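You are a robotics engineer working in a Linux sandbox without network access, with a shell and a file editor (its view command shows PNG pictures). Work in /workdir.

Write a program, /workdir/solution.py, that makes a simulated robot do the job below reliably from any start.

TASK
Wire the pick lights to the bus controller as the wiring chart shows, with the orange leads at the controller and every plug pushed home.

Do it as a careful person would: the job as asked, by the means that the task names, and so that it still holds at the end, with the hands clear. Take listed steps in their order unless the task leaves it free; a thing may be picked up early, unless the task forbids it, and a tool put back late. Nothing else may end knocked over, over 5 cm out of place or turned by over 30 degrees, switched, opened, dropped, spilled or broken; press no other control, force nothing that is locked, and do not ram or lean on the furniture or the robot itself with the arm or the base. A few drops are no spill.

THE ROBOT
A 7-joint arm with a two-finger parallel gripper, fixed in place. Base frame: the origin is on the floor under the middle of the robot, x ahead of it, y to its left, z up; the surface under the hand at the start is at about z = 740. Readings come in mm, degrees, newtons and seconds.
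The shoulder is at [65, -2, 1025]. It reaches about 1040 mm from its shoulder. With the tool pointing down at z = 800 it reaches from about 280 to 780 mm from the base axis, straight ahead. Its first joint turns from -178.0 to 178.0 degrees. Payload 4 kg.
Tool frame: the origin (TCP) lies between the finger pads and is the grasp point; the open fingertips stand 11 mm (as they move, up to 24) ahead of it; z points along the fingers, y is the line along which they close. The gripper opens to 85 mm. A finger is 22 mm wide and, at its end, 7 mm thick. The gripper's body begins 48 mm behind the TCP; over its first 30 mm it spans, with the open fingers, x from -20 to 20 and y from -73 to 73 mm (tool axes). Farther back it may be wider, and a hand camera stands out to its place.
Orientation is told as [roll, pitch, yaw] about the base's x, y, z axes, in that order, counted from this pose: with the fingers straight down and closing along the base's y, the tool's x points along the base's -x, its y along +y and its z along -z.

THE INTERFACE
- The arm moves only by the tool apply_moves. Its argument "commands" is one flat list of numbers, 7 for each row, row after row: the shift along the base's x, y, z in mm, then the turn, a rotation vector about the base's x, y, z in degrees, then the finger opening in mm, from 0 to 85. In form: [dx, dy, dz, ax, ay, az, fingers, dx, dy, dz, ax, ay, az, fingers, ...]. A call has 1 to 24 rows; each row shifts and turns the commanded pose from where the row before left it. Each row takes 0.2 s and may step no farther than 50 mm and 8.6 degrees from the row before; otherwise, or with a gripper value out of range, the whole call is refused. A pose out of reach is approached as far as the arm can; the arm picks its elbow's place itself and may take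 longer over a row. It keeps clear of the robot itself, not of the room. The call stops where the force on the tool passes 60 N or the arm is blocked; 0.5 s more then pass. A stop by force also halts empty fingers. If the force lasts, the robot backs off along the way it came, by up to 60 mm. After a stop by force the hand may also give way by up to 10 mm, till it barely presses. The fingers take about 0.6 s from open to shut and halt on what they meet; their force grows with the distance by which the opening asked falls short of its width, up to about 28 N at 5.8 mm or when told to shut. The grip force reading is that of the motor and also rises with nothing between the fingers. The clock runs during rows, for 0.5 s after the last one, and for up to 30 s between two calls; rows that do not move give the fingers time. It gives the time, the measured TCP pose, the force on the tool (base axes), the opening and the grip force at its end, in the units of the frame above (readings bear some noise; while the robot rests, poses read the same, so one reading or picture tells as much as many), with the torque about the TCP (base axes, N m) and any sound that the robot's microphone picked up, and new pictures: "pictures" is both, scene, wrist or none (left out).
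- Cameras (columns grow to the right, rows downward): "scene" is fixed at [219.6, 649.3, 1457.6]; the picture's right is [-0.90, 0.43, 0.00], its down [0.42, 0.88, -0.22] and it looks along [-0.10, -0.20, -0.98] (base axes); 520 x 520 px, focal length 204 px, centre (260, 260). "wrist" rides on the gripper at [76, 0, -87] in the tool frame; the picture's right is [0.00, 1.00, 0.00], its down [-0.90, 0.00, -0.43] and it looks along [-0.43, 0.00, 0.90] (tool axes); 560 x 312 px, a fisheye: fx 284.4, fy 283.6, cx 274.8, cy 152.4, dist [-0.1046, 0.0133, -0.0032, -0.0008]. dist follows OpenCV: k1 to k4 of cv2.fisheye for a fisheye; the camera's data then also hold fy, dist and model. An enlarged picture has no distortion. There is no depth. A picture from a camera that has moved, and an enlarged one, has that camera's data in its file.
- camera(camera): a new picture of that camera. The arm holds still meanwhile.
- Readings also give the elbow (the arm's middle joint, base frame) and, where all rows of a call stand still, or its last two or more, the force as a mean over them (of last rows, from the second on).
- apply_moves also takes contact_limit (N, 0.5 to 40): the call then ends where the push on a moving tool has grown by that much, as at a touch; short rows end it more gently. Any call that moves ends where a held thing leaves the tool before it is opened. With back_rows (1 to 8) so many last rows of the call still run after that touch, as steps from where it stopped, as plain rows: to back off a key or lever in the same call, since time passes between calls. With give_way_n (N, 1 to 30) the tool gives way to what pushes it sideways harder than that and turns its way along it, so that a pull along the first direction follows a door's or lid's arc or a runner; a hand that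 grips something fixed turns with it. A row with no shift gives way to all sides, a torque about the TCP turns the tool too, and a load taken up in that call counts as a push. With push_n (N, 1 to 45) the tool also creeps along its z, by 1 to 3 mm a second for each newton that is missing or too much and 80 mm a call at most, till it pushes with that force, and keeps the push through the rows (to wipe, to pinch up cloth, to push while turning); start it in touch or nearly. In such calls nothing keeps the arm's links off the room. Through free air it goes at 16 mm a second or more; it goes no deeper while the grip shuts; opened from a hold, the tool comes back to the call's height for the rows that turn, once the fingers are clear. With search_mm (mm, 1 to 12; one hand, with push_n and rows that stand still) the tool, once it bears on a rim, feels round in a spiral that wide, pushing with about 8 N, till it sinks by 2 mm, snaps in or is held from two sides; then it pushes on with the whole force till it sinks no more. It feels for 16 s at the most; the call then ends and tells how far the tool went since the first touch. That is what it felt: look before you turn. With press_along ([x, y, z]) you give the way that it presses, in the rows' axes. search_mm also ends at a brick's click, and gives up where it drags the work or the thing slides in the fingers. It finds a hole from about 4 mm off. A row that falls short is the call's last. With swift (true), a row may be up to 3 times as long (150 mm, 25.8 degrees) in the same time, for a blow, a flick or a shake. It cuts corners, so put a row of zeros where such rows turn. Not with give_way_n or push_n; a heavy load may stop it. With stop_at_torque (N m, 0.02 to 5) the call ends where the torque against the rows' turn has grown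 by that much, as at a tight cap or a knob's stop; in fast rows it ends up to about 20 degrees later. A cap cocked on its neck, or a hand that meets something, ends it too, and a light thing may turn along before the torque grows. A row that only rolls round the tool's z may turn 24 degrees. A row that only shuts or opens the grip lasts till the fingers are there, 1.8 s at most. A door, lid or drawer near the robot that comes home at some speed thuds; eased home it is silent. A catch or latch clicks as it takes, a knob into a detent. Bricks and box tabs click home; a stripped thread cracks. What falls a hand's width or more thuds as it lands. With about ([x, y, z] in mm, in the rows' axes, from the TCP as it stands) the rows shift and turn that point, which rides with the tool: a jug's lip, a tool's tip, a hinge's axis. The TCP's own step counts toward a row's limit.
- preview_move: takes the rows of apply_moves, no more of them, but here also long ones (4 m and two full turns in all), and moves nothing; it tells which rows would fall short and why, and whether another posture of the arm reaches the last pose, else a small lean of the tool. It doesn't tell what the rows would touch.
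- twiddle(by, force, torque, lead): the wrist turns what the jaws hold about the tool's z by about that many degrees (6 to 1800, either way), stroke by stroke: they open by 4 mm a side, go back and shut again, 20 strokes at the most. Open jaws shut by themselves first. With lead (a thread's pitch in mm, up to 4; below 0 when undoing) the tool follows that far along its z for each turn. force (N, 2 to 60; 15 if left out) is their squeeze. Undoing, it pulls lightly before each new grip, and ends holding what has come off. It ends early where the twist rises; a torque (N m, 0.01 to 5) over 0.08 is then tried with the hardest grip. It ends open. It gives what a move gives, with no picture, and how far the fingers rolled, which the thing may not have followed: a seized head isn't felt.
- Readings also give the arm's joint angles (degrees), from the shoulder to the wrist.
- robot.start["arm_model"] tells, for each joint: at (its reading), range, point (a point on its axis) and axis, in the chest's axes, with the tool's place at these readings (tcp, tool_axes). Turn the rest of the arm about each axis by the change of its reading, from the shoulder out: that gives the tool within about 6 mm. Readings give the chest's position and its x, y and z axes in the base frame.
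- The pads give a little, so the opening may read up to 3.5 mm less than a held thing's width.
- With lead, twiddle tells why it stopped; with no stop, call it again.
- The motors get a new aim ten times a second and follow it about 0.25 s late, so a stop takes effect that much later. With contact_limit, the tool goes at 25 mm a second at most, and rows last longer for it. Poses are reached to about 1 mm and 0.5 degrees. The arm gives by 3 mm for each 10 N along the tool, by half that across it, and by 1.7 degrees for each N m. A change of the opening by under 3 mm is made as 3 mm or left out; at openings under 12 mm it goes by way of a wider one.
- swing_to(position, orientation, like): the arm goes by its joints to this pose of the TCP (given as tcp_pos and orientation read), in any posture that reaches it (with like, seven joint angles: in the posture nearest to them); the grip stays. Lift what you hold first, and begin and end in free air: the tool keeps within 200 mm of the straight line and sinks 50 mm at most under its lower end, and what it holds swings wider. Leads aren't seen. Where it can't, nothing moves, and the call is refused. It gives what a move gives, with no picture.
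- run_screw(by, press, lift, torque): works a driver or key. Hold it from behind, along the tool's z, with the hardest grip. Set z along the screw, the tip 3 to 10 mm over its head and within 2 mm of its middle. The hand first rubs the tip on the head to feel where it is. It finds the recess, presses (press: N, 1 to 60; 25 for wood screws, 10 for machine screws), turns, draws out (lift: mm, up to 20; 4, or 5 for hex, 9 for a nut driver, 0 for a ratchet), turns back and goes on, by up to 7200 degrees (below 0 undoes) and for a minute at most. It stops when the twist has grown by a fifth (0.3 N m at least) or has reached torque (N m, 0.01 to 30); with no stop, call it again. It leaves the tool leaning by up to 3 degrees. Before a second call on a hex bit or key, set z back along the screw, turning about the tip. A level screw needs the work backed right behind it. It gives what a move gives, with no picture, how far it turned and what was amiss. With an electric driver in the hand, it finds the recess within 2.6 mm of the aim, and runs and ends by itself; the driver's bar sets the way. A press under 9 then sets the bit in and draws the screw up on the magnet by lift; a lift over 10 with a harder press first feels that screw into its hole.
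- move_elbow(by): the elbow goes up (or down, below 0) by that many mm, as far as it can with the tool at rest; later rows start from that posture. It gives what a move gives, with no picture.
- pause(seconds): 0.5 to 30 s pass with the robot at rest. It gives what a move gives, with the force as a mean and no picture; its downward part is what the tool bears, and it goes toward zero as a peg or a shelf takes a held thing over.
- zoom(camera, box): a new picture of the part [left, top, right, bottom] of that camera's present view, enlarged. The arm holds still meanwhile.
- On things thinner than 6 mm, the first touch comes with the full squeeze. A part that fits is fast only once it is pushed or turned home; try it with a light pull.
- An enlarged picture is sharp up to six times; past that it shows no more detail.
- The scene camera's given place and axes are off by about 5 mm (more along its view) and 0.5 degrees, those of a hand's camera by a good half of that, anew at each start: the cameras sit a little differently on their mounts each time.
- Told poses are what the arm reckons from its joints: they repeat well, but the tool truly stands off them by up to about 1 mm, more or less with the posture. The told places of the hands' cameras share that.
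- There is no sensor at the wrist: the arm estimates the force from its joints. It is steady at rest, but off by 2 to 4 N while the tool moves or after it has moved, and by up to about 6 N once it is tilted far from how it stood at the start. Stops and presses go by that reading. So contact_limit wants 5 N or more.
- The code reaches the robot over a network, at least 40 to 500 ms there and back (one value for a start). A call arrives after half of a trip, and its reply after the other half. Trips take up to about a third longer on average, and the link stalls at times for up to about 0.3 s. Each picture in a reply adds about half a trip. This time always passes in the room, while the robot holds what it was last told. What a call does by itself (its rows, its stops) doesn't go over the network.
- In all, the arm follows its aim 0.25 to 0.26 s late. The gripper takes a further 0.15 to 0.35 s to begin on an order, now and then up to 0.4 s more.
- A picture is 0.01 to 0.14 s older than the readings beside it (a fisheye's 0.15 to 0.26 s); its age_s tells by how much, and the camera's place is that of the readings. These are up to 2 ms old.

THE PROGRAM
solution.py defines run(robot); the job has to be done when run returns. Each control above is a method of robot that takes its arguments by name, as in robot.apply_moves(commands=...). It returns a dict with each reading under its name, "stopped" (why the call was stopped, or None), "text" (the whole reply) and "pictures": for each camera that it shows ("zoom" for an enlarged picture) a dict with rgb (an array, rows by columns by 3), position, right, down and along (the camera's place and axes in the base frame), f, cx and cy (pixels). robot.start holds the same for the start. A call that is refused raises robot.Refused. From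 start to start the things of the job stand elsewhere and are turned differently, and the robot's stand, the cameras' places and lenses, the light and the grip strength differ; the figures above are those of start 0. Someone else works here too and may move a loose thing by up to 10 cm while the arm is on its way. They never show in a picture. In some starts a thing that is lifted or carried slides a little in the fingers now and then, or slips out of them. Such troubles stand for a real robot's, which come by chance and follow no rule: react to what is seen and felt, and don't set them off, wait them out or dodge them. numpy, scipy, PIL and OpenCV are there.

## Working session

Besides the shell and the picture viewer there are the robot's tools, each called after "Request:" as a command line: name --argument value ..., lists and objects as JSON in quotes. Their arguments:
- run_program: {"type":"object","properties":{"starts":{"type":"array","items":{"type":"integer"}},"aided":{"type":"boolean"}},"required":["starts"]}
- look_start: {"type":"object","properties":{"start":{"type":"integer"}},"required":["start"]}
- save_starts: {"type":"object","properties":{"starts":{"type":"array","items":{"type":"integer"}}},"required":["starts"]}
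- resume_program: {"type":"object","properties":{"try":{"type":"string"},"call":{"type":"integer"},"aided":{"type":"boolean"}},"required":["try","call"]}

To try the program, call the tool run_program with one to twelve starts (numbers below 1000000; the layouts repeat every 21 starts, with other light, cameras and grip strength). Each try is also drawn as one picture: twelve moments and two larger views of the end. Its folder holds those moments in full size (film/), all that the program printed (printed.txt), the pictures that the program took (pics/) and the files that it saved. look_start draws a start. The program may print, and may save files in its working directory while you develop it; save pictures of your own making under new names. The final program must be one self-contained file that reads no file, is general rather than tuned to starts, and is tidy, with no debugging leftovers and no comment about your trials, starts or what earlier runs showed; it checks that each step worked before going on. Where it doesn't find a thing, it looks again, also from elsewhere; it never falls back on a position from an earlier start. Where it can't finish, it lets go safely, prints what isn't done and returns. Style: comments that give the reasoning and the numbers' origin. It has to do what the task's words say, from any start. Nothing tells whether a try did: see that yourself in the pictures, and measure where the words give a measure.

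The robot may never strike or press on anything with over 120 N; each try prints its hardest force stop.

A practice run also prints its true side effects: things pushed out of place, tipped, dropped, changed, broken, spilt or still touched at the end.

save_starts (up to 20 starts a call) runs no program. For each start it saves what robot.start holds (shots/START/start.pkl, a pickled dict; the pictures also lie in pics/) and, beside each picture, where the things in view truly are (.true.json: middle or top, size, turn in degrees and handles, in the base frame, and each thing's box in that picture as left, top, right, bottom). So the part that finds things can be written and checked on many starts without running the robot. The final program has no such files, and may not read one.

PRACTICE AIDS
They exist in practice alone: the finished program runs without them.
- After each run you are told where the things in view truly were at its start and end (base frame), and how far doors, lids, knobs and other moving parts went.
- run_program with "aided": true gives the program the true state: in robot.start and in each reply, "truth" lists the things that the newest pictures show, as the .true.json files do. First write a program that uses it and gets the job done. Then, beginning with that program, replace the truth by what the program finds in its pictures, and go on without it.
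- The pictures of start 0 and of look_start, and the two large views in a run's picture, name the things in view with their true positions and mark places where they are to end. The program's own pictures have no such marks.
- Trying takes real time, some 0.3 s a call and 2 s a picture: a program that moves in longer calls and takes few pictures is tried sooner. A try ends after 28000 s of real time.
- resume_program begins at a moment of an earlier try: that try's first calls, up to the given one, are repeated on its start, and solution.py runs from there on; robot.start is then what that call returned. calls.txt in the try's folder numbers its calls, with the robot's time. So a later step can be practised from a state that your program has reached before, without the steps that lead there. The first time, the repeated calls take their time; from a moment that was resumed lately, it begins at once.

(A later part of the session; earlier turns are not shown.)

Request:
run_program --starts '[64,65,66,67,68,69,70,71,72,73,80,81]'

```text
start 64: the program ran to its end; ended at 758 s after 506 calls; force stops 0; side effects: none; picture: runs/032_start64/film.png
truly, at the start (base frame, mm): orange lead middle [62.0, 631.0, 744.0]; orange plug middle [131.0, 726.0, 748.0], turned -53.0 degrees; orange plug middle [171.0, 673.0, 748.0], turned -53.0 degrees; teal lead middle [219.0, 397.0, 744.0]; teal plug middle [293.0, 487.0, 748.0], turned -56.0 degrees; teal plug middle [330.0, 433.0, 748.0], turned -56.0 degrees; teal lead middle [610.0, 106.0, 744.0]; teal plug middle [611.0, 223.0, 748.0], turned -17.0 degrees; teal plug middle [674.0, 203.0, 748.0], turned -17.0 degrees; teal lead middle [460.0, 304.0, 744.0]; teal plug middle [554.0, 375.0,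 748.0], turned -71.0 degrees; teal plug middle [576.0, 313.0, 748.0], turned -71.0 degrees; teal lead middle [294.0, 287.0, 744.0]; teal plug middle [362.0, 382.0, 748.0], turned -52.0 degrees; teal plug middle [402.0, 330.0, 748.0], turned -52.0 degrees; orange lead middle [260.0, 515.0, 744.0]
truly, at the end (base frame, mm): orange lead middle [256.0, 567.0, 759.0]; orange plug middle [279.0, 694.0, 775.0], turned -45.0 degrees; orange plug middle [383.0, 592.0, 776.0], turned -45.0 degrees; teal lead middle [372.0, 472.0, 766.0]; teal plug middle [351.0, 624.0, 776.0], turned -45.0 degrees; teal plug middle [525.0, 450.0, 776.0], turned -45.0 degrees; teal lead middle [536.0, 283.0, 760.0]; teal plug middle [595.0, 380.0, 776.0], turned -45.0 degrees; teal plug middle [634.0, 341.0, 776.0], turned -45.0 degrees; teal lead middle [515.0, 332.0, 759.0]; teal plug middle [492.0, 483.0, 776.0], turned -44.0 degrees; teal plug middle [666.0, 309.0, 776.0], turned -46.0 degrees; teal lead middle [433.0, 392.0, 759.0]; teal plug middle [454.0, 521.0, 776.0], turned -45.0 degrees; teal plug middle [563.0, 412.0, 776.0], turned -45.0 degrees; orange lead middle [288.0, 538.0, 758.0]
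Not finished: controller IN may not be home; yellow IN may not be home.
{'round': 2, 'shift': 2, 'push4': 4, 'push0': 4, 'push8': 1}

start 65: the program ran to its end; ended at 749 s after 524 calls; force stops 0; side effects: none; picture: runs/032_start65/film.png
truly, at the start (base frame, mm): orange lead middle [180.0, 675.0, 744.0]; orange plug middle [255.0, 765.0, 748.0], turned -56.0 degrees; orange plug middle [292.0, 710.0, 748.0], turned -56.0 degrees; teal lead middle [218.0, 369.0, 744.0]; teal plug middle [313.0, 437.0, 748.0], turned -71.0 degrees; teal plug middle [334.0, 374.0, 748.0], turned -71.0 degrees; teal lead middle [513.0, 79.0, 744.0]; teal plug middle [611.0, 143.0, 748.0], turned -73.0 degrees; teal plug middle [630.0, 80.0, 748.0], turned -73.0 degrees; teal lead middle [544.0, 243.0, 744.0]; teal plug middle [609.0, 340.0, 748.0], turned -51.0 degrees; teal plug middle [651.0, 288.0, 748.0], turned -51.0 degrees; teal lead middle [381.0, 337.0, 744.0]; teal plug middle [417.0, 448.0, 748.0], turned -34.0 degrees; teal plug middle [471.0, 411.0, 748.0], turned -34.0 degrees; orange lead middle [223.0, 576.0, 744.0]
truly, at the end (base frame, mm): orange lead middle [329.0, 496.0, 760.0]; orange plug middle [348.0, 627.0, 776.0], turned -45.0 degrees; orange plug middle [457.0, 518.0, 776.0], turned -46.0 degrees; teal lead middle [465.0, 361.0, 759.0]; teal plug middle [489.0, 486.0, 776.0], turned -45.0 degrees; teal plug middle [598.0, 377.0, 776.0], turned -46.0 degrees; teal lead middle [572.0, 247.0, 760.0]; teal plug middle [631.0, 344.0, 776.0], turned -45.0 degrees; teal plug middle [669.0, 306.0, 776.0], turned -45.0 degrees; teal lead middle [550.0, 297.0, 760.0]; teal plug middle [528.0, 447.0, 776.0], turned -44.0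 degrees; teal plug middle [701.0, 274.0, 776.0], turned -46.0 degrees; teal lead middle [408.0, 440.0, 762.0]; teal plug middle [386.0, 588.0, 777.0], turned -44.0 degrees; teal plug middle [560.0, 415.0, 776.0], turned -46.0 degrees; orange lead middle [292.0, 531.0, 760.0]
All six leads are in as the chart shows, and every plug is home.
{'round': 6, 'shift': 5, 'the plug slipped out of the ': 1, 'a cable lies over the plug': 1, 'push0': 1, 'pop': 1}

start 66: the program ran to its end; ended at 531 s after 341 calls; force stops 0; side effects: none; picture: runs/032_start66/film.png
truly, at the start (base frame, mm): orange lead middle [121.0, 465.0, 744.0]; orange plug middle [121.0, 582.0, 748.0], turned -16.0 degrees; orange plug middle [185.0, 563.0, 748.0], turned -16.0 degrees; teal lead middle [224.0, 309.0, 744.0]; teal plug middle [297.0, 400.0, 748.0], turned -55.0 degrees; teal plug middle [335.0, 346.0, 748.0], turned -55.0 degrees; teal lead middle [507.0, -31.0, 743.0]; teal plug middle [509.0, 86.0, 748.0], turned -17.0 degrees; teal plug middle [572.0, 67.0, 748.0], turned -17.0 degrees; teal lead middle [489.0, 222.0, 744.0]; teal plug middle [573.0, 305.0, 748.0], turned -65.0 degrees; teal plug middle [601.0, 246.0, 748.0], turned -65.0 degrees; teal lead middle [340.0, 264.0, 744.0]; teal plug middle [441.0, 323.0, 748.0], turned -76.0 degrees; teal plug middle [457.0, 259.0, 748.0], turned -76.0 degrees; orange lead middle [270.0, 443.0, 744.0]
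truly, at the end (base frame, mm): orange lead middle [292.0, 461.0, 762.0]; orange plug middle [313.0, 592.0, 776.0], turned -45.0 degrees; orange plug middle [422.0, 483.0, 776.0], turned -45.0 degrees; teal lead middle [372.0, 402.0, 764.0]; teal plug middle [351.0, 553.0, 776.0], turned -44.0 degrees; teal plug middle [525.0, 379.0, 776.0], turned -46.0 degrees; teal lead middle [513.0, 260.0, 768.0]; teal plug middle [492.0, 412.0, 776.0], turned -45.0 degrees; teal plug middle [667.0, 238.0, 776.0], turned -45.0 degrees; teal lead middle [541.0, 207.0, 759.0]; teal plug middle [596.0, 309.0, 776.0], turned -45.0 degrees; teal plug middle [634.0, 270.0, 776.0], turned -45.0 degrees; teal lead middle [433.0, 321.0, 759.0]; teal plug middle [454.0, 450.0, 776.0], turned -45.0 degrees; teal plug middle [563.0, 341.0, 776.0], turned -45.0 degrees; orange lead middle [250.0, 505.0, 759.0]
All six leads are in as the chart shows, and every plug is home.
{'round': 1}

start 67: the program ran to its end; ended at 544 s after 387 calls; force stops 0; side effects: none; picture: runs/032_start67/film.png
truly, at the start (base frame, mm): orange lead middle [180.0, 616.0, 745.0]; orange plug middle [232.0, 724.0, 748.0], turned -48.0 degrees; orange plug middle [276.0, 675.0, 748.0], turned -48.0 degrees; teal lead middle [215.0, 355.0, 744.0]; teal plug middle [299.0, 437.0, 748.0], turned -62.0 degrees; teal plug middle [330.0, 379.0, 748.0], turned -62.0 degrees; teal lead middle [534.0, 82.0, 744.0]; teal plug middle [605.0, 176.0, 748.0], turned -51.0 degrees; teal plug middle [643.0, 124.0, 748.0], turned -55.0 degrees; teal lead middle [540.0, 197.0, 744.0]; teal plug middle [572.0, 310.0, 748.0], turned -32.0 degrees; teal plug middle [628.0, 275.0, 748.0], turned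 -32.0 degrees; teal lead middle [401.0, 357.0, 744.0]; teal plug middle [439.0, 468.0, 748.0], turned -35.0 degrees; teal plug middle [492.0, 430.0, 748.0], turned -35.0 degrees; orange lead middle [190.0, 511.0, 744.0]
truly, at the end (base frame, mm): orange lead middle [297.0, 527.0, 762.0]; orange plug middle [315.0, 660.0, 776.0], turned -45.0 degrees; orange plug middle [418.0, 556.0, 776.0], turned -45.0 degrees; teal lead middle [408.0, 437.0, 764.0]; teal plug middle [386.0, 589.0, 776.0], turned -44.0 degrees; teal plug middle [560.0, 415.0, 776.0], turned -46.0 degrees; teal lead middle [572.0, 247.0, 761.0]; teal plug middle [631.0, 344.0, 776.0], turned -45.0 degrees; teal plug middle [669.0, 306.0, 776.0], turned -45.0 degrees; teal lead middle [549.0, 296.0, 763.0]; teal plug middle [528.0, 447.0, 776.0], turned -44.0 degrees; teal plug middle [702.0, 274.0, 776.0], turned -46.0 degrees; teal lead middle [469.0, 357.0, 758.0]; teal plug middle [489.0, 486.0, 776.0], turned -45.0 degrees; teal plug middle [598.0, 377.0, 776.0], turned -45.0 degrees; orange lead middle [327.0, 498.0, 760.0]
All six leads are in as the chart shows, and every plug is home.
{'round': 2, 'shift': 2, 'the plug has slid too far in': 1}

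start 68: the program ran to its end; ended at 947 s after 651 calls; force stops 0; side effects: none; picture: runs/032_start68/film.png
truly, at the start (base frame, mm): orange lead middle [106.0, 746.0, 744.0]; orange plug middle [210.0, 801.0, 748.0], turned -79.0 degrees; orange plug middle [223.0, 736.0, 748.0], turned -79.0 degrees; teal lead middle [346.0, 349.0, 744.0]; teal plug middle [395.0, 456.0, 748.0], turned -41.0 degrees; teal plug middle [445.0, 412.0, 748.0], turned -41.0 degrees; teal lead middle [503.0, 27.0, 742.0]; teal plug middle [570.0, 123.0, 748.0], turned -51.0 degrees; teal plug middle [611.0, 71.0, 748.0], turned -51.0 degrees; teal lead middle [518.0, 208.0, 744.0]; teal plug middle [555.0, 319.0, 748.0], turned -35.0 degrees; teal plug middle [609.0, 281.0, 748.0], turned -35.0 degrees; teal lead middle [418.0, 285.0, 744.0]; teal plug middle [474.0, 388.0, 748.0], turned -45.0 degrees; teal plug middle [521.0, 341.0, 748.0], turned -45.0 degrees; orange lead middle [235.0, 530.0, 744.0]
truly, at the end (base frame, mm): orange lead middle [292.0, 531.0, 762.0]; orange plug middle [316.0, 659.0, 776.0], turned -45.0 degrees; orange plug middle [419.0, 556.0, 776.0], turned -45.0 degrees; teal lead middle [408.0, 438.0, 759.0]; teal plug middle [387.0, 588.0, 776.0], turned -44.0 degrees; teal plug middle [560.0, 415.0, 776.0], turned -47.0 degrees; teal lead middle [573.0, 246.0, 761.0]; teal plug middle [631.0, 344.0, 776.0], turned -45.0 degrees; teal plug middle [669.0, 306.0, 776.0], turned -45.0 degrees; teal lead middle [479.0, 349.0, 759.0]; teal plug middle [490.0, 485.0, 776.0], turned -44.0 degrees; teal plug middle [599.0, 376.0, 776.0], turned -45.0 degrees; teal lead middle [548.0, 297.0, 765.0]; teal plug middle [528.0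, 447.0, 776.0], turned -44.0 degrees; teal plug middle [702.0, 273.0, 776.0], turned -45.0 degrees; orange lead middle [327.0, 498.0, 759.0]
All six leads are in as the chart shows, and every plug is home.
{'round': 12, 'shift': 11, 'the plug has slid too far in': 1, 'push11': 1, 'pop': 1}

start 69: the program ran to its end; ended at 513 s after 365 calls; force stops 0; side effects: none; picture: runs/032_start69/film.png
truly, at the start (base frame, mm): orange lead middle [183.0, 664.0, 744.0]; orange plug middle [256.0, 756.0, 748.0], turned -55.0 degrees; orange plug middle [294.0, 702.0, 748.0], turned -55.0 degrees; teal lead middle [316.0, 456.0, 744.0]; teal plug middle [412.0, 521.0, 748.0], turned -70.0 degrees; teal plug middle [434.0, 459.0, 748.0], turned -74.0 degrees; teal lead middle [713.0, 92.0, 744.0]; teal plug middle [689.0, 206.0, 748.0], turned -5.0 degrees; teal plug middle [755.0, 200.0, 748.0], turned -5.0 degrees; teal lead middle [490.0, 225.0, 744.0]; teal plug middle [582.0, 301.0, 748.0], turned -73.0 degrees; teal plug middle [602.0, 238.0, 748.0], turned -73.0 degrees; teal lead middle [394.0, 240.0, 744.0]; teal plug middle [454.0, 340.0, 748.0], turned -48.0 degrees; teal plug middle [498.0, 291.0, 748.0], turned -48.0 degrees; orange lead middle [183.0, 557.0, 744.0]
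truly, at the end (base frame, mm): orange lead middle [291.0, 532.0, 760.0]; orange plug middle [315.0, 660.0, 776.0], turned -45.0 degrees; orange plug middle [419.0, 556.0, 776.0], turned -45.0 degrees; teal lead middle [409.0, 439.0, 758.0]; teal plug middle [386.0, 589.0, 776.0], turned -45.0 degrees; teal plug middle [560.0, 415.0, 776.0], turned -45.0 degrees; teal lead middle [572.0, 247.0, 760.0]; teal plug middle [631.0, 344.0, 776.0], turned -45.0 degrees; teal plug middle [669.0, 306.0, 776.0], turned -45.0 degrees; teal lead middle [551.0, 295.0, 763.0]; teal plug middle [528.0, 447.0, 776.0], turned -45.0 degrees; teal plug middle [702.0, 273.0, 776.0], turned -45.0 degrees; teal lead middle [469.0, 357.0, 759.0]; teal plug middle [489.0, 486.0, 776.0], turned -45.0 degrees; teal plug middle [599.0, 377.0, 776.0], turned -45.0 degrees; orange lead middle [327.0, 498.0, 759.0]
All six leads are in as the chart shows, and every plug is home.
{'round': 3, 'shift': 1}

start 70: the program ran to its end; ended at 548 s after 403 calls; force stops 0; side effects: none; picture: runs/032_start70/film.png
truly, at the start (base frame, mm): orange lead middle [158.0, 628.0, 744.0]; orange plug middle [233.0, 718.0, 748.0], turned -56.0 degrees; orange plug middle [270.0, 663.0, 748.0], turned -56.0 degrees; teal lead middle [330.0, 356.0, 744.0]; teal plug middle [386.0, 459.0, 748.0], turned -46.0 degrees; teal plug middle [433.0, 411.0, 748.0], turned -46.0 degrees; teal lead middle [552.0, 20.0, 744.0]; teal plug middle [573.0, 135.0, 748.0], turned -27.0 degrees; teal plug middle [632.0, 106.0, 748.0], turned -27.0 degrees; teal lead middle [368.0, 208.0, 744.0]; teal plug middle [431.0, 307.0, 748.0], turned -49.0 degrees; teal plug middle [474.0, 257.0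, 748.0], turned -49.0 degrees; teal lead middle [417.0, 329.0, 749.0]; teal plug middle [506.0, 404.0, 748.0], turned -68.0 degrees; teal plug middle [531.0, 343.0, 748.0], turned -68.0 degrees; orange lead middle [218.0, 474.0, 744.0]
truly, at the end (base frame, mm): orange lead middle [292.0, 531.0, 762.0]; orange plug middle [315.0, 659.0, 776.0], turned -45.0 degrees; orange plug middle [419.0, 556.0, 776.0], turned -45.0 degrees; teal lead middle [408.0, 437.0, 765.0]; teal plug middle [386.0, 589.0, 776.0], turned -44.0 degrees; teal plug middle [560.0, 415.0, 776.0], turned -46.0 degrees; teal lead middle [572.0, 247.0, 760.0]; teal plug middle [631.0, 344.0, 776.0], turned -45.0 degrees; teal plug middle [669.0, 306.0, 776.0], turned -45.0 degrees; teal lead middle [471.0, 354.0, 763.0]; teal plug middle [489.0, 486.0, 776.0], turned -45.0 degrees; teal plug middle [598.0, 377.0, 776.0], turned -45.0 degrees; teal lead middle [550.0, 296.0, 759.0]; teal plug middle [528.0, 447.0, 776.0], turned -44.0 degrees; teal plug middle [702.0, 274.0, 776.0], turned -46.0 degrees; orange lead middle [327.0, 498.0, 759.0]
All six leads are in as the chart shows, and every plug is home.
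{'round': 3, 'shift': 1, 'the plug has slid too far in': 1, 'the plug slipped out of the ': 1}

start 71: the program ran to its end; ended at 667 s after 379 calls; force stops 0; side effects: none; picture: runs/032_start71/film.png
truly, at the start (base frame, mm): orange lead middle [97.0, 758.0, 744.0]; orange plug middle [182.0, 838.0, 748.0], turned -63.0 degrees; orange plug middle [212.0, 779.0, 748.0], turned -63.0 degrees; teal lead middle [315.0, 430.0, 744.0]; teal plug middle [371.0, 532.0, 748.0], turned -46.0 degrees; teal plug middle [418.0, 485.0, 748.0], turned -46.0 degrees; teal lead middle [556.0, 78.0, 744.0]; teal plug middle [563.0, 194.0, 748.0], turned -20.0 degrees; teal plug middle [625.0, 172.0, 748.0], turned -20.0 degrees; teal lead middle [523.0, 206.0, 744.0]; teal plug middle [544.0, 316.0, 748.0], turned -21.0 degrees; teal plug middle [606.0, 292.0, 748.0], turned -21.0 degrees; teal lead middle [417.0, 297.0, 744.0]; teal plug middle [463.0, 404.0, 748.0], turned -40.0 degrees; teal plug middle [514.0, 362.0, 748.0], turned -40.0 degrees; orange lead middle [229.0, 502.0, 744.0]
truly, at the end (base frame, mm): orange lead middle [256.0, 568.0, 760.0]; orange plug middle [280.0, 695.0, 776.0], turned -45.0 degrees; orange plug middle [383.0, 592.0, 776.0], turned -45.0 degrees; teal lead middle [373.0, 473.0, 761.0]; teal plug middle [351.0, 624.0, 776.0], turned -44.0 degrees; teal plug middle [525.0, 450.0, 776.0], turned -45.0 degrees; teal lead middle [535.0, 290.0, 760.0]; teal plug middle [596.0, 379.0, 776.0], turned -45.0 degrees; teal plug middle [634.0, 341.0, 776.0], turned -45.0 degrees; teal lead middle [512.0, 334.0, 763.0]; teal plug middle [492.0, 483.0, 776.0], turned -44.0 degrees; teal plug middle [666.0, 309.0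, 776.0], turned -45.0 degrees; teal lead middle [433.0, 392.0, 758.0]; teal plug middle [454.0, 521.0, 776.0], turned -45.0 degrees; teal plug middle [563.0, 412.0, 776.0], turned -45.0 degrees; orange lead middle [292.0, 533.0, 759.0]
All six leads are in as the chart shows, and every plug is home.
{'round': 2, 'shift': 2}

start 72: the program ran to its end; ended at 589 s after 364 calls; force stops 0; side effects: none; picture: runs/032_start72/film.png
truly, at the start (base frame, mm): orange lead middle [-9.0, 674.0, 744.0]; orange plug middle [93.0, 731.0, 748.0], turned -77.0 degrees; orange plug middle [108.0, 666.0, 748.0], turned -77.0 degrees; teal lead middle [222.0, 404.0, 744.0]; teal plug middle [272.0, 510.0, 748.0], turned -42.0 degrees; teal plug middle [321.0, 466.0, 748.0], turned -41.0 degrees; teal lead middle [513.0, 159.0, 744.0]; teal plug middle [572.0, 260.0, 748.0], turned -46.0 degrees; teal plug middle [617.0, 213.0, 748.0], turned -46.0 degrees; teal lead middle [350.0, 155.0, 744.0]; teal plug middle [378.0, 269.0, 748.0], turned -31.0 degrees; teal plug middle [435.0, 235.0, 748.0], turned -31.0 degrees; teal lead middle [336.0, 285.0, 744.0]; teal plug middle [382.0, 390.0, 748.0], turned -36.0 degrees; teal plug middle [435.0, 351.0, 748.0], turned -36.0 degrees; orange lead middle [99.0, 501.0, 744.0]
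truly, at the end (base frame, mm): orange lead middle [218.0, 537.0, 760.0]; orange plug middle [242.0, 662.0, 776.0], turned -45.0 degrees; orange plug middle [351.0, 554.0, 776.0], turned -45.0 degrees; teal lead middle [302.0, 473.0, 762.0]; teal plug middle [280.0, 624.0, 776.0], turned -44.0 degrees; teal plug middle [454.0, 450.0, 776.0], turned -45.0 degrees; teal lead middle [466.0, 283.0, 760.0]; teal plug middle [525.0, 379.0, 776.0], turned -45.0 degrees; teal plug middle [563.0, 341.0, 776.0], turned -45.0 degrees; teal lead middle [364.0, 391.0, 759.0]; teal plug middle [383.0, 521.0, 776.0], turned -45.0 degrees; teal plug middle [492.0, 412.0, 776.0], turned -45.0 degrees; teal lead middle [442.0, 336.0, 756.0]; teal plug middle [422.0, 482.0, 776.0], turned -44.0 degrees; teal plug middle [595.0, 308.0, 775.0], turned -45.0 degrees; orange lead middle [201.0, 559.0, 759.0]
All six leads are in as the chart shows, and every plug is home.
{'round': 1, 'shift': 1, 'push11': 1}

start 73: the program ran to its end; ended at 508 s after 334 calls; force stops 0; side effects: none; picture: runs/032_start73/film.png
truly, at the start (base frame, mm): orange lead middle [188.0, 467.0, 744.0]; orange plug middle [199.0, 583.0, 748.0], turned -22.0 degrees; orange plug middle [260.0, 558.0, 748.0], turned -22.0 degrees; teal lead middle [305.0, 237.0, 744.0]; teal plug middle [310.0, 354.0, 748.0], turned -19.0 degrees; teal plug middle [372.0, 332.0, 748.0], turned -19.0 degrees; teal lead middle [589.0, 32.0, 744.0]; teal plug middle [630.0, 141.0, 748.0], turned -37.0 degrees; teal plug middle [683.0, 102.0, 748.0], turned -37.0 degrees; teal lead middle [521.0, 190.0, 744.0]; teal plug middle [591.0, 283.0, 748.0], turned -54.0 degrees; teal plug middle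 [630.0, 230.0, 748.0], turned -54.0 degrees; teal lead middle [417.0, 281.0, 744.0]; teal plug middle [433.0, 397.0, 748.0], turned -24.0 degrees; teal plug middle [493.0, 370.0, 748.0], turned -24.0 degrees; orange lead middle [278.0, 378.0, 744.0]
truly, at the end (base frame, mm): orange lead middle [292.0, 461.0, 762.0]; orange plug middle [315.0, 589.0, 776.0], turned -45.0 degrees; orange plug middle [419.0, 486.0, 776.0], turned -45.0 degrees; teal lead middle [408.0, 366.0, 766.0]; teal plug middle [386.0, 518.0, 776.0], turned -44.0 degrees; teal plug middle [560.0, 344.0, 776.0], turned -45.0 degrees; teal lead middle [550.0, 225.0, 763.0]; teal plug middle [528.0, 376.0, 776.0], turned -44.0 degrees; teal plug middle [702.0, 203.0, 776.0], turned -45.0 degrees; teal lead middle [572.0, 176.0, 761.0]; teal plug middle [631.0, 273.0, 776.0], turned -45.0 degrees; teal plug middle [669.0, 235.0, 776.0], turned -45.0 degrees; teal lead middle [469.0, 286.0, 759.0]; teal plug middle [489.0, 415.0, 776.0], turned -45.0 degrees; teal plug middle [598.0, 306.0, 776.0], turned -46.0 degrees; orange lead middle [322.0, 434.0, 759.0]
All six leads are in as the chart shows, and every plug is home.
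{}

start 80: the program ran to its end; ended at 639 s after 369 calls; force stops 0; side effects: none; picture: runs/032_start80/film.png
truly, at the start (base frame, mm): orange lead middle [251.0, 406.0, 745.0]; orange plug middle [310.0, 513.0, 748.0], turned -43.0 degrees; orange plug middle [341.0, 467.0, 749.0], turned -35.0 degrees; teal lead middle [314.0, 158.0, 743.0]; teal plug middle [377.0, 256.0, 748.0], turned -49.0 degrees; teal plug middle [420.0, 206.0, 748.0], turned -49.0 degrees; teal lead middle [616.0, -94.0, 744.0]; teal plug middle [678.0, 5.0, 748.0], turned -48.0 degrees; teal plug middle [722.0, -44.0, 748.0], turned -48.0 degrees; teal lead middle [708.0, 3.0, 746.0]; teal plug middle [775.0, 97.0, 748.0], turned -50.0 degrees; teal plug middle [817.0, 46.0, 748.0], turned -50.0 degrees; teal lead middle [456.0, 81.0, 744.0]; teal plug middle [554.0, 145.0, 748.0], turned -73.0 degrees; teal plug middle [573.0, 82.0, 748.0], turned -73.0 degrees; orange lead middle [325.0, 359.0, 746.0]
truly, at the end (base frame, mm): orange lead middle [435.0, 318.0, 759.0]; orange plug middle [457.0, 447.0, 776.0], turned -45.0 degrees; orange plug middle [560.0, 344.0, 775.0], turned -45.0 degrees; teal lead middle [549.0, 226.0, 762.0]; teal plug middle [528.0, 377.0, 776.0], turned -45.0 degrees; teal plug middle [702.0, 203.0, 776.0], turned -45.0 degrees; teal lead middle [719.0, 30.0, 759.0]; teal plug middle [773.0, 132.0, 776.0], turned -45.0 degrees; teal plug middle [811.0, 94.0, 776.0], turned -45.0 degrees; teal lead middle [692.0, 85.0, 758.0]; teal plug middle [669.0, 235.0, 776.0], turned -44.0 degrees; teal plug middle [843.0, 61.0, 776.0], turned -45.0 degrees; teal lead middle [611.0, 144.0, 758.0]; teal plug middle [631.0, 273.0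, 776.0], turned -45.0 degrees; teal plug middle [740.0, 165.0, 776.0], turned -45.0 degrees; orange lead middle [468.0, 286.0, 761.0]
All six leads are in as the chart shows, and every plug is home.
{'round': 2, 'shift': 2}

start 81: the program ran to its end; ended at 636 s after 436 calls; force stops 0; side effects: none; picture: runs/032_start81/film.png
truly, at the start (base frame, mm): orange lead middle [127.0, 673.0, 744.0]; orange plug middle [200.0, 764.0, 748.0], turned -55.0 degrees; orange plug middle [238.0, 710.0, 748.0], turned -55.0 degrees; teal lead middle [286.0, 379.0, 744.0]; teal plug middle [318.0, 491.0, 748.0], turned -33.0 degrees; teal plug middle [374.0, 456.0, 748.0], turned -33.0 degrees; teal lead middle [538.0, 187.0, 744.0]; teal plug middle [620.0, 270.0, 748.0], turned -61.0 degrees; teal plug middle [652.0, 213.0, 748.0], turned -61.0 degrees; teal lead middle [445.0, 295.0, 745.0]; teal plug middle [546.0, 347.0, 748.0], turned -80.0 degrees; teal plug middle [562.0, 292.0, 748.0], turned -77.0 degrees; teal lead middle [406.0, 347.0, 745.0]; teal plug middle [445.0, 455.0, 748.0], turned -39.0 degrees; teal plug middle [503.0, 416.0, 748.0], turned -38.0 degrees; orange lead middle [237.0, 535.0, 744.0]
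truly, at the end (base frame, mm): orange lead middle [256.0, 567.0, 760.0]; orange plug middle [280.0, 695.0, 776.0], turned -45.0 degrees; orange plug middle [383.0, 592.0, 776.0], turned -45.0 degrees; teal lead middle [432.0, 392.0, 760.0]; teal plug middle [454.0, 521.0, 776.0], turned -44.0 degrees; teal plug middle [563.0, 412.0, 776.0], turned -46.0 degrees; teal lead middle [513.0, 331.0, 768.0]; teal plug middle [492.0, 483.0, 776.0], turned -44.0 degrees; teal plug middle [666.0, 309.0, 776.0], turned -45.0 degrees; teal lead middle [517.0, 341.0, 762.0]; teal plug middle [595.0, 380.0, 776.0], turned -47.0 degrees; teal plug middle [633.0, 342.0, 776.0], turned -46.0 degrees; teal lead middle [394.0, 465.0, 770.0]; teal plug middle [351.0, 624.0, 776.0], turned -43.0 degrees; teal plug middle [525.0, 450.0, 776.0], turned -43.0 degrees; orange lead middle [292.0, 533.0, 760.0]
All six leads are in as the chart shows, and every plug is home.
{'round': 5, 'shift': 5}
```

```bash
cd /workdir; dev/ev 032_start64 '^(plan_shift|next_step|MISHAP|look_round|gaps|push_from|press|measure_hold|measure_rail)' 120 | cut -c1-110
```

```text
#21 measure_rail [483.3 512.5 776.1] 45.0 [ 0.4  0.7  3.8 -0.1 -0.  -0. ] [1.9s]
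#29 next_step ==== (-78,-204,8|-25) -> 11 [1.4s]
#41 measure_hold [-1.3 -0.4 20.6] pitch -11.7 
#41 press True 
#54 next_step ==== (-47,-154,8|19) -> 6 [1.3s]
#66 measure_hold [-1.1 -0.7 20.6] pitch -11.5 
#66 press True 
#79 next_step ==== (-52,106,8|-4) -> 4 [1.0s]
#91 measure_hold [-0.6 -0.5 20.4] pitch -12.0 
#91 press True 
#104 next_step ==== (-42,167,8|11) -> 1 [1.0s]
#116 measure_hold [-1.6 -0.5 20.1] pitch -11.6 
#116 press True 
#129 next_step ==== (-117,-296,8|27) -> 9 [0.8s]
#142 measure_hold [-0.9 -0.4 20.3] pitch -8.8 
#142 press True 
#155 next_step ==== (-77,-339,8|-41) -> 10 [0.9s]
#167 measure_hold [-1.9 -0.4 20. ] pitch -11.9 
#167 press True 
#180 next_step ==== (-180,-6,8|-6) -> 5 [0.6s]
#193 measure_hold [-1.1 -0.4 20.7] pitch -11.6 
#193 press True 
#204 next_step ==== (-162,-95,8|-49) -> 8 [0.6s]
#216 measure_hold [-0.6 -1.1 19.5] pitch -12.4 
#216 press True 
#227 next_step ==== (-109,335,8|-7) -> 3 
#239 measure_hold [-1.8 -0.4 20.1] pitch -11.7 
#239 press True 
#250 next_step ==== (-115,327,8|58) -> 0 
#262 measure_hold [-1.3 -0.3 19.9] pitch -12.1 
#262 press True 
#273 next_step ==== (-174,-15,8|-32) -> 7 
#282 look_round (-173,-16,8|-32) mate (-155,118,8|-10) len 360 room [0, 0, 0] [0.9s]
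#282 plan_shift (-173,-16,8|-32) [-208    5] -> [-262   -2] open 15 
#293 next_step ==== (-234,-27,8|-44) -> 7 
#305 measure_hold [-0.4 -0.7 20.4] pitch -11.8 
#305 press True 
#314 next_step ==== (-147,126,8|54) -> 2 
#322 look_round (-146,124,8|53) mate (-15,-72,36|0) len 360 room [0, 0, 0] [1.0s]
#322 plan_shift (-146,124,8|53) [-178   84] -> [-211   40] open 15 
#333 next_step ==== (-195,91,8|78) -> 2 
#346 measure_hold [-0.8 -0.6 20.1] pitch -11.5 
#346 press True 
#355 gaps {0: 0.6, 1: 0.4, 2: -0.0, 3: 0.0} 
#357 gaps {4: 0.7, 5: 0.3, 6: 0.0, 7: -0.1} 
#357 press False 
#357 push_from_behind 4 0.7 
#372 gaps {0: 0.6, 1: 0.3, 2: -0.0, 3: 0.0} 
#372 press False 
#372 push_from_behind 0 0.6 
#387 gaps {0: 1.3, 1: 0.3, 2: -0.0, 3: 0.0} 
#387 press False 
#387 push_from_behind 0 1.3 
#402 gaps {0: 1.6, 1: 0.4, 2: 0.0, 3: -0.1} 
#402 press False 
#402 push_from_behind 0 1.6 
#417 gaps {0: 1.7, 1: 0.4, 2: -0.0, 3: 0.0} 
#417 press False 
#417 push_from_behind 0 1.7 
#432 gaps {0: 1.7, 1: 0.4, 2: -0.1, 3: 0.0} 
#434 gaps {4: 1.0, 5: 0.3, 6: 0.0, 7: -0.2} 
#434 press False 
#434 push_from_behind 4 1.0 
#449 gaps {0: 1.6, 1: 0.4, 2: -0.1, 3: 0.0} 
#451 gaps {4: 1.3, 5: 0.3, 6: 0.0, 7: -0.1} 
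#451 press False 
#451 push_from_behind 4 1.3 
#466 gaps {0: 1.5, 1: 0.3, 2: -0.1, 3: 0.0} 
#468 gaps {4: 1.3, 5: 0.3, 6: 0.0, 7: -0.2} 
#468 press False 
#468 push_from_behind 4 1.3 
#483 gaps {0: 1.5, 1: 0.2, 2: -0.1, 3: 0.0} 
#485 gaps {4: 1.2, 5: 0.3, 6: 0.0, 7: -0.1} 
#487 gaps {8: 0.6, 9: 0.3, 10: 0.0, 11: -0.1} 
#487 press False 
#487 push_from_behind 8 0.6 
#502 gaps {4: 1.1, 5: 0.2, 6: 0.0, 7: -0.1} 
#504 gaps {8: 0.8, 9: 0.3, 10: 0.0, 11: -0.2} 
```

```bash
cd /workdir && grep -n -B16 '^push_from_behind' runs/032_start64/dev.txt | cut -d' ' -f4-16 | sed -n '1,52p'; grep -B16 '^push_from_behind' runs/032_start72/dev.txt | cut -d' ' -f1-16; for s in 65 68 72; do dev/ev 032_start$s '^(gaps|push_from)'; done
```

```text
#357 zoom
5: 0.3, 6: 0.0, 7: -0.1} 
#358 t550 apply -54.2 73.2 149.6 F 1 1 2 w 28.1 0.0
#359 t551 apply -53.5 72.6 127.8 F -2 1 2 w 28.1 0.0
#360 t553 apply -50.8 73.8 77.1 F -1 1 3 w 28.1 0.1
#361 t555 apply -47.4 72.7 52.7 F -1 2 3 w 28.1 0.0
#362 t556 apply -47.3 72.6 53.1 F -1 2 3 w 10.0 29.1
#363 t558 apply -46.9 73.1 52.9 F -18 -1 8 w 10.0 28.8
#364 t559 apply -46.9 73.4 52.3 F -25 -2 9 w 10.0 28.9
#365 t560 apply -46.6 73.6 51.8 F -33 -4 12 w 10.0 28.9
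#366 t562 apply -46.2 73.1 51.4 F -35 -1 12 w 10.0 28.8
#367 t563 apply -47.1 73.2 52.2 F -3 3 2 w 10.0 28.9

#368 t564 apply -45.8 72.5 53.0 F -1 2 1 w 28.4 0.0
#369 t566 apply -48.4 72.6 92.9 F 0 0 2 w 28.4 0.0
#370 t567 apply -51.5 71.8 135.2 F 0 1 2 w 56.4 0.1

--
#372 zoom
1: 0.3, 2: -0.0, 3: 0.0} 
#373 t572 apply -53.5 272.9 150.0 F -0 0 3 w 28.4 0.0
#374 t573 apply -54.8 272.7 128.2 F -0 0 3 w 28.4 0.2
#375 t575 apply -49.3 272.4 76.7 F 0 2 3 w 28.4 0.0
#376 t577 apply -47.8 273.3 52.3 F 0 2 4 w 28.4 0.0
#377 t578 apply -47.8 273.5 52.7 F 0 1 3 w 9.5 29.2
#378 t580 apply -47.6 273.8 52.4 F -15 -3 8 w 9.5 28.5
#379 t581 apply -47.4 274.3 51.9 F -23 -7 10 w 9.5 28.5
#380 t583 apply -47.2 274.9 51.7 F -30 -9 10 w 9.5 28.7
#381 t584 apply -46.9 274.5 50.9 F -32 -6 11 w 9.5 28.7
#382 t585 apply -47.7 274.0 51.1 F -2 1 3 w 9.5 29.1

#383 t586 apply -46.6 273.4 51.9 F 1 2 3 w 28.1 0.1
#384 t588 apply -49.8 274.2 92.4 F 1 2 1 w 28.1 0.1
#385 t590 apply -52.8 273.7 134.8 F 0 1 3 w 55.9 0.0

--
#387 zoom
1: 0.3, 2: -0.0, 3: 0.0} 
#388 t593 apply -55.7 273.6 150.0 F -1 1 2 w 28.1 0.1
#389 t594 apply -54.4 272.7 127.8 F 1 3 2 w 28.1 0.1
#390 t595 apply -50.6 272.9 77.3 F -2 1 3 w 28.1 0.0
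#391 t597 apply -48.9 272.9 52.6 F 1 0 4 w 28.1 0.0
#392 t599 apply -48.8 272.9 52.9 F 1 -0 4 w 9.5 28.8
#393 t600 apply -48.5 273.8 52.2 F -16 -4 9 w 9.5 29.0
#394 t602 apply -48.3 274.1 52.1 F -25 -7 11 w 9.5 28.5
#395 t603 apply -48.1 274.2 51.9 F -31 -9 12 w 9.5 28.7
#396 t604 apply -47.9 274.1 51.8 F -33 -7 12 w 9.5 28.8
#397 t606 apply -48.6 273.6 52.1 F -2 1 5 w 9.5 28.3

#398 t607 apply -47.2 273.0 52.3 F 0 1 4 w 27.5 0.0
#399 t608 apply -50.9 273.1 92.3 F 1 1 1 w 28.1 0.0
#400 t610 apply -53.9 272.9 135.3 F 1 0 1 w 55.9 0.1
   #347 zoom
gaps {8: 0.1, 9: -0.0, 10: 0.0, 11: 1.7} 
   #348 t564 apply -55.4 -273.7 149.7 F -0 -1 0 w 27.5 0.1
   #349 t566 apply -55.4 -272.5 128.6 F -1 -1 -1 w 27.5 0.1
   #350 t567 apply -50.8 -273.3 76.5 F -2 -1 -1 w 27.5 0.1
   #351 t569 apply -48.9 -272.7 53.4 F -0 -2 -1 w 27.5 0.3
   #352 t571 apply -48.7 -272.4 53.4 F 0 -1 -1 w 10.2 38.5
   #353 t572 apply -47.6 -273.2 52.8 F -17 -0 4 w 10.2 38.3
   #354 t574 apply -47.4 -273.3 52.7 F -25 0 7 w 10.2 38.8
   #355 t575 apply -47.1 -273.5 52.4 F -32 1 8 w 10.2 38.4
   #356 t576 apply -46.8 -273.5 52.2 F -32 2 8 w 10.2 39.1
   #357 t578 apply -47.9 -273.1 52.0 F -3 -2 -0 w 10.2 38.5
press False 
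   #358 t579 apply -46.1 -272.8 53.1 F -1 -1 -1 w 27.5 0.0
   #359 t581 apply -49.2 -272.7 93.3 F -2 0 0 w 27.5 0.0
   #360 t582 apply -53.0 -273.1 135.1 F -1 0 0 w 56.3 0.0
push_from_behind 11 1.7 
#414 gaps {0: -0.6, 1: None, 2: -1.6, 3: None} 
#416 gaps {4: 0.1, 5: 0.1, 6: 0.0, 7: -0.1} 
#418 gaps {8: 0.5, 9: 0.3, 10: 0.0, 11: -0.1} 
#503 gaps {0: 0.7, 1: 0.0, 2: 0.1, 3: -0.1} 
#503 push_from_behind 0 0.7 
#518 gaps {0: 0.6, 1: 0.1, 2: 0.0, 3: -0.1} 
#520 gaps {4: 0.1, 5: 0.1, 6: 0.0, 7: -0.1} 
#522 gaps {8: 0.4, 9: 0.2, 10: -0.0, 11: 0.0} 
#425 gaps {0: None, 1: -2.1, 2: -1.9, 3: None} 
#429 gaps {4: -0.2, 5: 0.0, 6: None, 7: 0.4} 
#433 gaps {8: None, 9: None, 10: None, 11: 0.0} 
#601 gaps {0: None, 1: -0.3, 2: 0.0, 3: 0.0} 
#630 gaps {0: -0.1, 1: 0.0, 2: 0.2, 3: 0.3} 
#632 gaps {4: -0.1, 5: 0.0, 6: 0.0, 7: 0.4} 
#634 gaps {8: -0.1, 9: 0.0, 10: 0.1, 11: 2.1} 
#634 push_from_behind 11 2.1 
#649 gaps {8: -0.2, 9: 0.0, 10: 0.1, 11: 0.6} 
#343 gaps {0: 0.0, 1: 0.0, 2: -0.1, 3: 0.1} 
#345 gaps {4: 0.1, 5: 0.0, 6: 0.0, 7: -0.0} 
#347 gaps {8: 0.1, 9: -0.0, 10: 0.0, 11: 1.7} 
#347 push_from_behind 11 1.7 
#362 gaps {8: 0.0, 9: -0.0, 10: 0.0, 11: 1.0} 
```

```bash
cd /workdir && cat src/60_plug.py | sed -n 1,135p; cat dev/mos.py
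```

```text
# ---------------------------------------------------------------- a plug and its pose

# A plug in its own axes (x to the tip, y across, z up; origin in the middle of the body),
# measured in close-up pictures.
BODY = np.array([16.0, 9.4, 7.9])    # half sizes
ROUNDING = 1.6                       # of the body's edges
TIP = np.array([27.5, 5.8, 4.2])     # its end, half width and half height
BOOT = ((-16.0, 5.7), (-28.0, 3.5))  # the black cone behind the body: place and radius
SIGNS = np.array(list(itertools.product((-1, 1), repeat=3)), float)
CIRCLE = np.array([[0, np.cos(a), np.sin(a)] for a in np.arange(16) * np.pi / 8])
BALL = np.array([unit(np.array(d)) for d in itertools.product((-1, 0, 1), repeat=3) if any(d)])
SHAPES = {
    "body": (SIGNS[:, None] * (BODY - ROUNDING) + ROUNDING * BALL).reshape(-1, 3),
    "boot": np.concatenate([[x, 0, 0] + r * CIRCLE for x, r in BOOT]),
    "tip": np.array([[TIP[0] if s[0] > 0 else BODY[0], *(s[1:] * TIP[1:])] for s in SIGNS]),
}


class Plug:
    def __init__(self, colour, centre, axes):
        self.colour, self.centre, self.axes = colour, np.array(centre, float), axes

    @classmethod
    def lying(cls, colour, centre, yaw):
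        return cls(colour, centre, turned(yaw * UP))

    @property
    def yaw(self):
        return bearing(self.axes[:, 0])

    def points(self, local):
        return self.centre + np.asarray(local, float) @ self.axes.T

    def moved(self, change):
        """Shifted (mm) and turned (degrees) in its own axes."""
        return Plug(self.colour, self.points(change[:3]), self.axes @ turned(change[3:]))

    def outline(self, view, part):
        """The corners of a part's outline in a picture: in the plug's axes, and as pixels."""
        uv = view.pixels(self.points(SHAPES[part])).astype(np.float32)
        order = cv2.convexHull(uv, returnPoints=False).ravel()
        return SHAPES[part][order], uv[order]


def inside(polygon, pixels, margin):
    """Which pixels lie in a convex outline, or within margin of it."""
    edge = np.roll(polygon, -1, 0) - polygon
    normal = np.c_[edge[:, 1], -edge[:, 0]] / np.maximum(np.hypot(*edge.T), 1e-6)[:, None]
    return (np.einsum("pek,ek->pe", pixels[:, None] - polygon, normal) < margin).all(1)


def edge_matches(view, plug, reach):
    """Looks for the body's and the boot's outlines within reach mm of where this pose puts
    them. Gives outline points in the plug's axes, their outward normals in the picture (scaled
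    to mm), the pixels found, and how many points were looked for."""
    scale = view.focal[0] / ((plug.centre - view.origin) @ view.axes[:, 2])
    outlines = {part: plug.outline(view, part) for part in SHAPES}
    eye = (view.origin - plug.centre) @ plug.axes[:, 0]
    hidden_by = {"body": ["boot"] * int(eye < -BODY[0]) + ["tip"] * int(eye > BODY[0]),
                 "boot": ["body"] * int(eye >= -BODY[0])}
    found, sought = [], 0
    for part, colour in (("body", plug.colour), ("boot", "black")):
        local, uv = outlines[part]
        local, uv = np.r_[local, local[:1]], np.r_[uv, uv[:1]]
        run = np.r_[0, np.cumsum(np.hypot(*np.diff(uv, axis=0).T))]
        at = np.arange(0.5 * scale, run[-1], scale)
        k = np.searchsorted(run, at) - 1
        points = local[k] + (local[k + 1] - local[k]) * ((at - run[k]) / np.diff(run)[k])[:, None]
        along = (uv[k + 1] - uv[k]) / np.diff(run)[k, None]
        normal, pixels = np.c_[along[:, 1], -along[:, 0]], view.pixels(plug.points(points))
        keep = view.shows(plug.points(points), 2)
        for other in hidden_by[part]:
            keep &= ~inside(outlines[other][1], pixels, 0.7 * scale)
        if not keep.any():
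            continue
        points, normal, pixels = points[keep], normal[keep], pixels[keep]
        step = max(0.08, 0.3 / scale)
        window = int(max(0.7, 1.5 / scale) / step)
        offsets = np.arange(-int(reach / step) - window, int(reach / step) + window + 1) * step
        probe = (pixels[:, None] + scale * offsets[:, None] * normal[:, None]).astype(np.float32)
        profile = cv2.remap(view.tint(colour), probe[..., 0], probe[..., 1], cv2.INTER_LINEAR,
                            borderMode=cv2.BORDER_REPLICATE)
        kernel = np.r_[np.ones(window), 0, -np.ones(window)] / window
        drop = ndimage.correlate1d(profile, kernel, axis=1)[:, window:-window]
        offsets = offsets[window:-window]
        best = (drop * (1 - 0.3 * (offsets / reach) ** 2)).argmax(1)
        clear = drop[np.arange(len(best)), best] > 0.3
        seen = pixels + scale * offsets[best, None] * normal
        found.append(np.c_[points, normal / scale, seen][clear])
        sought += len(points)
    table = np.concatenate(found) if found else np.zeros((0, 7))
    return table[:, :3], table[:, 3:5], table[:, 5:], sought


def fit_plug(view, guess, doubt, reaches=(5.0, 3.0, 1.5, 0.8)):
    """The pose whose outlines fit the picture best, and the share of them that was found.
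    doubt says how far off the guess may be, in each of its own three shifts and turns."""
    def misses(change):
        return ((view.pixels(guess.moved(change).points(points)) - seen) * normals).sum(1)

    change, doubt = np.zeros(6), np.asarray(doubt, float)
    for reach in reaches:
        points, normals, seen, sought = edge_matches(view, guess.moved(change), reach)
        for _ in range(4):
            miss = misses(change)
            slope = np.array([misses(change + d) - miss for d in 0.01 * np.eye(6)]).T / 0.01
            # Neighbouring points err together, so each counts for little: as if 0.8 mm off.
            weight = 1 / (1 + (miss / (0.3 * reach)) ** 2) / 0.8 ** 2
            matrix = slope.T @ (slope * weight[:, None]) + np.diag(doubt ** -2)
            change -= np.linalg.solve(matrix, slope.T @ (weight * miss) + change / doubt ** 2)
    found = (np.abs(misses(change)) < 0.5 * reaches[-1]).sum()
    return guess.moved(change), found / max(sought, 1)


def best_fit(view, guesses, *settings):
    """Like fit_plug, from one guess after another till one fits well. A later guess has to fit
    clearly better than an earlier one."""
    best = None
    for guess in guesses:
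        fitted = fit_plug(view, guess, *settings)
        if best is None or fitted[1] > best[1] + 0.05:
            best = fitted
        if best[1] > 0.8:
            break
    return best


def locate(view, guess, eye):
    """A plug's pose in a close picture, and the share of its outlines that was found. The guess
    has it on the bench as seen from eye, but it may lie on other leads."""
    sight = (eye - guess.centre) / (eye - guess.centre)[2]
    return best_fit(view, (Plug(guess.colour, guess.centre + raised * sight, guess.axes)
                           for raised in (0, 7, 14, 22, 30)), (5, 5, 2, 6, 8, 10))
import sys,glob,os,re; sys.path.insert(0,'/workdir/dev')
from lib import *
import pickle, base, draw
def cal(d):
    o,y,g,f=pickle.load(open('/workdir/runs/'+d+'/cal.pkl','rb')); return Rail(o,y),g,f
def views(d):
    """call number -> View"""
    rail,g,f=cal(d); D='/workdir/runs/'+d
    calls=[int(l.split()[0]) for l in open(D+'/calls.txt') if l.split()[-1]=='zoom']
    class L(dict):
        def __getitem__(s,n): return View(base.load(dict.__getitem__(s,n)),f,g)
    return L(zip(calls,sorted(glob.glob(D+'/pics/*_zoom.png'),key=lambda p:int(os.path.basename(p).split('_')[0]))))
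def flat(rail,v,lefts,aheads=(-40,340),k=1.0):
    grid=plane_grid(rail.point(0,0,8),-rail.left,-rail.ahead,np.arange(*lefts,k),np.arange(*aheads,k))
    return np.clip(v.sample(v.rgb,grid)*255,0,255).astype(np.uint8)
if __name__=='__main__':
    # mos.py scale ncols run:call,call ...
    k=float(sys.argv[1]); n=int(sys.argv[2]); ims=[]
    for a in sys.argv[3:]:
        d,cs=a.split(':'); V=views(d)
        for c in map(int,cs.split(',')):
            c=min(x for x in V if x>=c)
            im=cv2.resize(np.ascontiguousarray(V[c].picture['rgb'][::-1,::-1]),None,fx=k,fy=k,interpolation=cv2.INTER_AREA); cv2.putText(im,'%s #%d'%(d[9:],c),(3,im.shape[0]-5),0,0.5,(255,0,0),1); ims.append(im)
    draw.save('a.png',ims,n)
```

```bash
cd /workdir && cat dev/x1.py; ls shots; head -c 900 shots/50/pics/000_wrist.true.json; sed -n '345,349p' runs/032_start72/calls.txt; grep -n -B14 -A6 'press True' runs/032_start72/dev.txt | tail -48 | cut -d' ' -f1-16
```

```text
def setup(robot, run_name, start):
    import pickle
    now = robot.start
    robot.start = pickle.load(open('/workdir/shots/%d/start.pkl' % start, 'rb'))
    arm = Arm(robot); arm.note(now); arm.opening = 28.0
    o, y, arm.gain, arm.fault = pickle.load(open('/workdir/runs/%s/cal.pkl' % run_name, 'rb'))
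    rail = Rail(o, y)
    job = Job(arm, rail, [(1,4,'orange'),(3,0,'orange'),(5,8,'teal'),(7,2,'teal'),(9,10,'teal'),(11,6,'teal')])
    job.seated = dict(job.colours)
    note = arm.note
    def loud(r):
        note(r)
        if LOUD[0] or 'heard' in r['text']:
            print('  t%.0f' % r['time'], rail.place(arm.position).round(1), 'F', (arm.force @ np.array([rail.ahead, rail.left, UP]).T).round(), 'w', arm.width, r['stopped'] and 'STOP', [l for l in r['text'].splitlines() if 'heard' in l])
        return r
    arm.note = loud
    return arm, rail, job
LOUD = [0]
def truth(arm, rail, socket=None):
    out = []
    for t in arm.reply['truth']:
        if 'plug' in t['name']:
            a, l, h = rail.place(t['centre']); s = int(np.argmin([abs(socket_left(k) - l) for k in range(12)]))
            if socket in (None, s): out.append('%d:(%.1f,%.1f,%.0f) yaw %.0f tilt %d' % (s, -16 - a, l - socket_left(s), h, wrap(t['yaw'] + 90 - rail.yaw), t['tilt'] - 90))
    return '; '.join(out)
0
1
10
11
12
13
14
15
16
17
18
19
2
21
25
29
3
4
40
5
50
6
7
8
9
{"time_s": 0.0, "things": [{"name": "orange lead", "centre": [97.0, 758.0, 744.0], "corners": [[158.0, 826.0, 748.0], [26.0, 747.0, 742.0], [53.0, 708.0, 742.0], [188.0, 767.0, 748.0]], "top_z": 749.0, "box": [478, -58, 537, 31]}, {"name": "orange plug", "centre": [182.0, 838.0, 748.0], "size": [19.0, 16.0, 57.0], "yaw": -63.0, "tilt": 90, "foot_top_z": [740.0, 756.0], "box": [520, 7, 538, 38]}, {"name": "orange plug", "centre": [212.0, 779.0, 748.0], "size": [19.0, 16.0, 57.0], "yaw": -63.0, "tilt": 90, "foot_top_z": [740.0, 756.0], "box": [511, 10, 529, 42]}, {"name": "teal lead", "centre": [315.0, 430.0, 744.0], "corners": [[399.0, 466.0, 748.0], [352.0, 513.0, 748.0], [256.0, 399.0, 742.0], [288.0, 365.0, 742.0]], "top_z":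 749.0, "box": [376, -12, 454, 81]}, {"name": "teal plug", "centre": [371.0, 532.0, 748.0], "size": [19.0, 16.0, 57.0], "yaw": -46.0, "tilt": 90, "foot_top_z": [740345 560.4 s zoom
346 562.6 s apply_moves
347 562.9 s zoom
348 564.5 s apply_moves
349 565.7 s apply_moves
415-   #298 t490 apply -35.4 -127.6 134.8 F -0 0 -1 w 56.0 0.1
416-   #299 t492 apply -113.4 -270.0 300.1 F -1 -0 0 w 55.7 0.0
417-   #300 zoom
418-find_plugs   teal (-68,-291,8|-1)0.87 (-69,-357,8|-1)0.85 
--
428-   #305 zoom
429-locate   (-66,-290,8|-1) 0.96 roll -0 pitch 0 
430-   #306 t500 apply -76.7 -290.1 52.5 F -3 1 0 w 28.2 0.3
431-   #307 t502 apply -71.3 -290.3 26.9 F -2 -0 0 w 27.5 0.0
432-   #308 t504 apply -71.2 -290.3 27.2 F -1 0 0 w 18.9 39.0
433-   #309 t506 apply -75.0 -290.4 89.4 F -2 -0 -1 w 18.9 39.1
434-   #310 t508 apply -69.1 -172.7 89.5 F -2 -0 -0 w 18.9 38.4
435-   #311 t510 apply -44.1 -173.0 55.5 F -1 -1 -1 w 18.9 38.7
436-   #312 zoom
437-measure_hold [-1.1  0.4 19.8] pitch -11.5 
438-   #313 t512 apply -36.9 -173.4 55.8 F -2 -0 -1 w 18.9 38.8
439-   #314 t514 apply -19.5 -173.2 55.7 F -12 1 4 w 18.9 38.4
440-   #315 t515 apply -19.4 -173.2 55.8 F -20 1 7 w 18.9 38.8
441-   #316 t516 apply -19.6 -173.2 55.5 F -4 1 1 w 18.9 38.4
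442:press True 
443-   #317 t518 apply -18.5 -173.7 55.3 F -1 -0 1 w 27.5 0.1
444-   #318 t520 apply -26.6 -174.0 95.2 F -1 0 -0 w 27.5 0.1
445-   #319 t521 apply -35.3 -173.6 135.5 F -2 -0 -1 w 55.7 0.1
446-   #320 t523 apply -113.1 -270.5 299.6 F -1 1 -0 w 55.7 0.0
447-   #321 zoom
448-find_plugs   teal (-67,-346,8|-39)0.88 
--
459-locate   (-65,-345,8|-39) 0.95 roll -0 pitch 0 
460-   #327 t532 apply -72.9 -338.8 52.2 F -1 -1 -1 w 27.5 0.1
461-   #328 t534 apply -70.6 -342.8 27.3 F -1 0 1 w 27.5 0.0
462-   #329 t536 apply -70.5 -343.0 27.8 F -1 1 0 w 19.2 38.2
463-   #330 t538 apply -74.0 -340.4 89.6 F -1 -1 -0 w 19.2 38.7
464-   #331 t540 apply -70.0 -227.0 90.3 F -1 -1 -2 w 19.2 38.6
465-   #332 t542 apply -44.4 -227.1 56.3 F -2 -1 -1 w 19.2 38.7
466-   #333 zoom
467-measure_hold [-2.   0.2 20.8] pitch -11.4 
468-   #334 t544 apply -38.0 -227.2 55.9 F -1 -1 -1 w 19.2 38.6
469-   #335 t546 apply -20.7 -227.0 56.2 F -10 1 4 w 19.2 38.4
470-   #336 t547 apply -20.5 -227.1 56.3 F -19 0 6 w 19.2 38.6
471-   #337 t549 apply -20.3 -227.1 56.4 F -29 1 9 w 19.2 39.2
472-   #338 t550 apply -20.7 -227.0 56.0 F -3 1 1 w 19.2 38.5
473:press True 
474-   #339 t551 apply -19.6 -226.9 55.8 F -1 0 1 w 27.5 0.1
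475-   #340 t553 apply -28.0 -226.9 96.1 F 0 0 -1 w 27.5 0.0
476-   #341 t554 apply -35.5 -227.2 134.7 F -1 -0 0 w 55.7 0.0
477-   #342 t558 apply -22.1 200.0 174.1 F -1 -0 -1 w 55.7 0.0
478-   #343 zoom
479-gaps {0: 0.0, 1: 0.0, 2: -0.1, 3: 0.1} 
```

Request:
save_starts --starts '[64,72,68]'

```text
shots/64: start.pkl, pics/000_scene.true.json, pics/000_wrist.true.json
shots/72: start.pkl, pics/000_scene.true.json, pics/000_wrist.true.json
shots/68: start.pkl, pics/000_scene.true.json, pics/000_wrist.true.json
```

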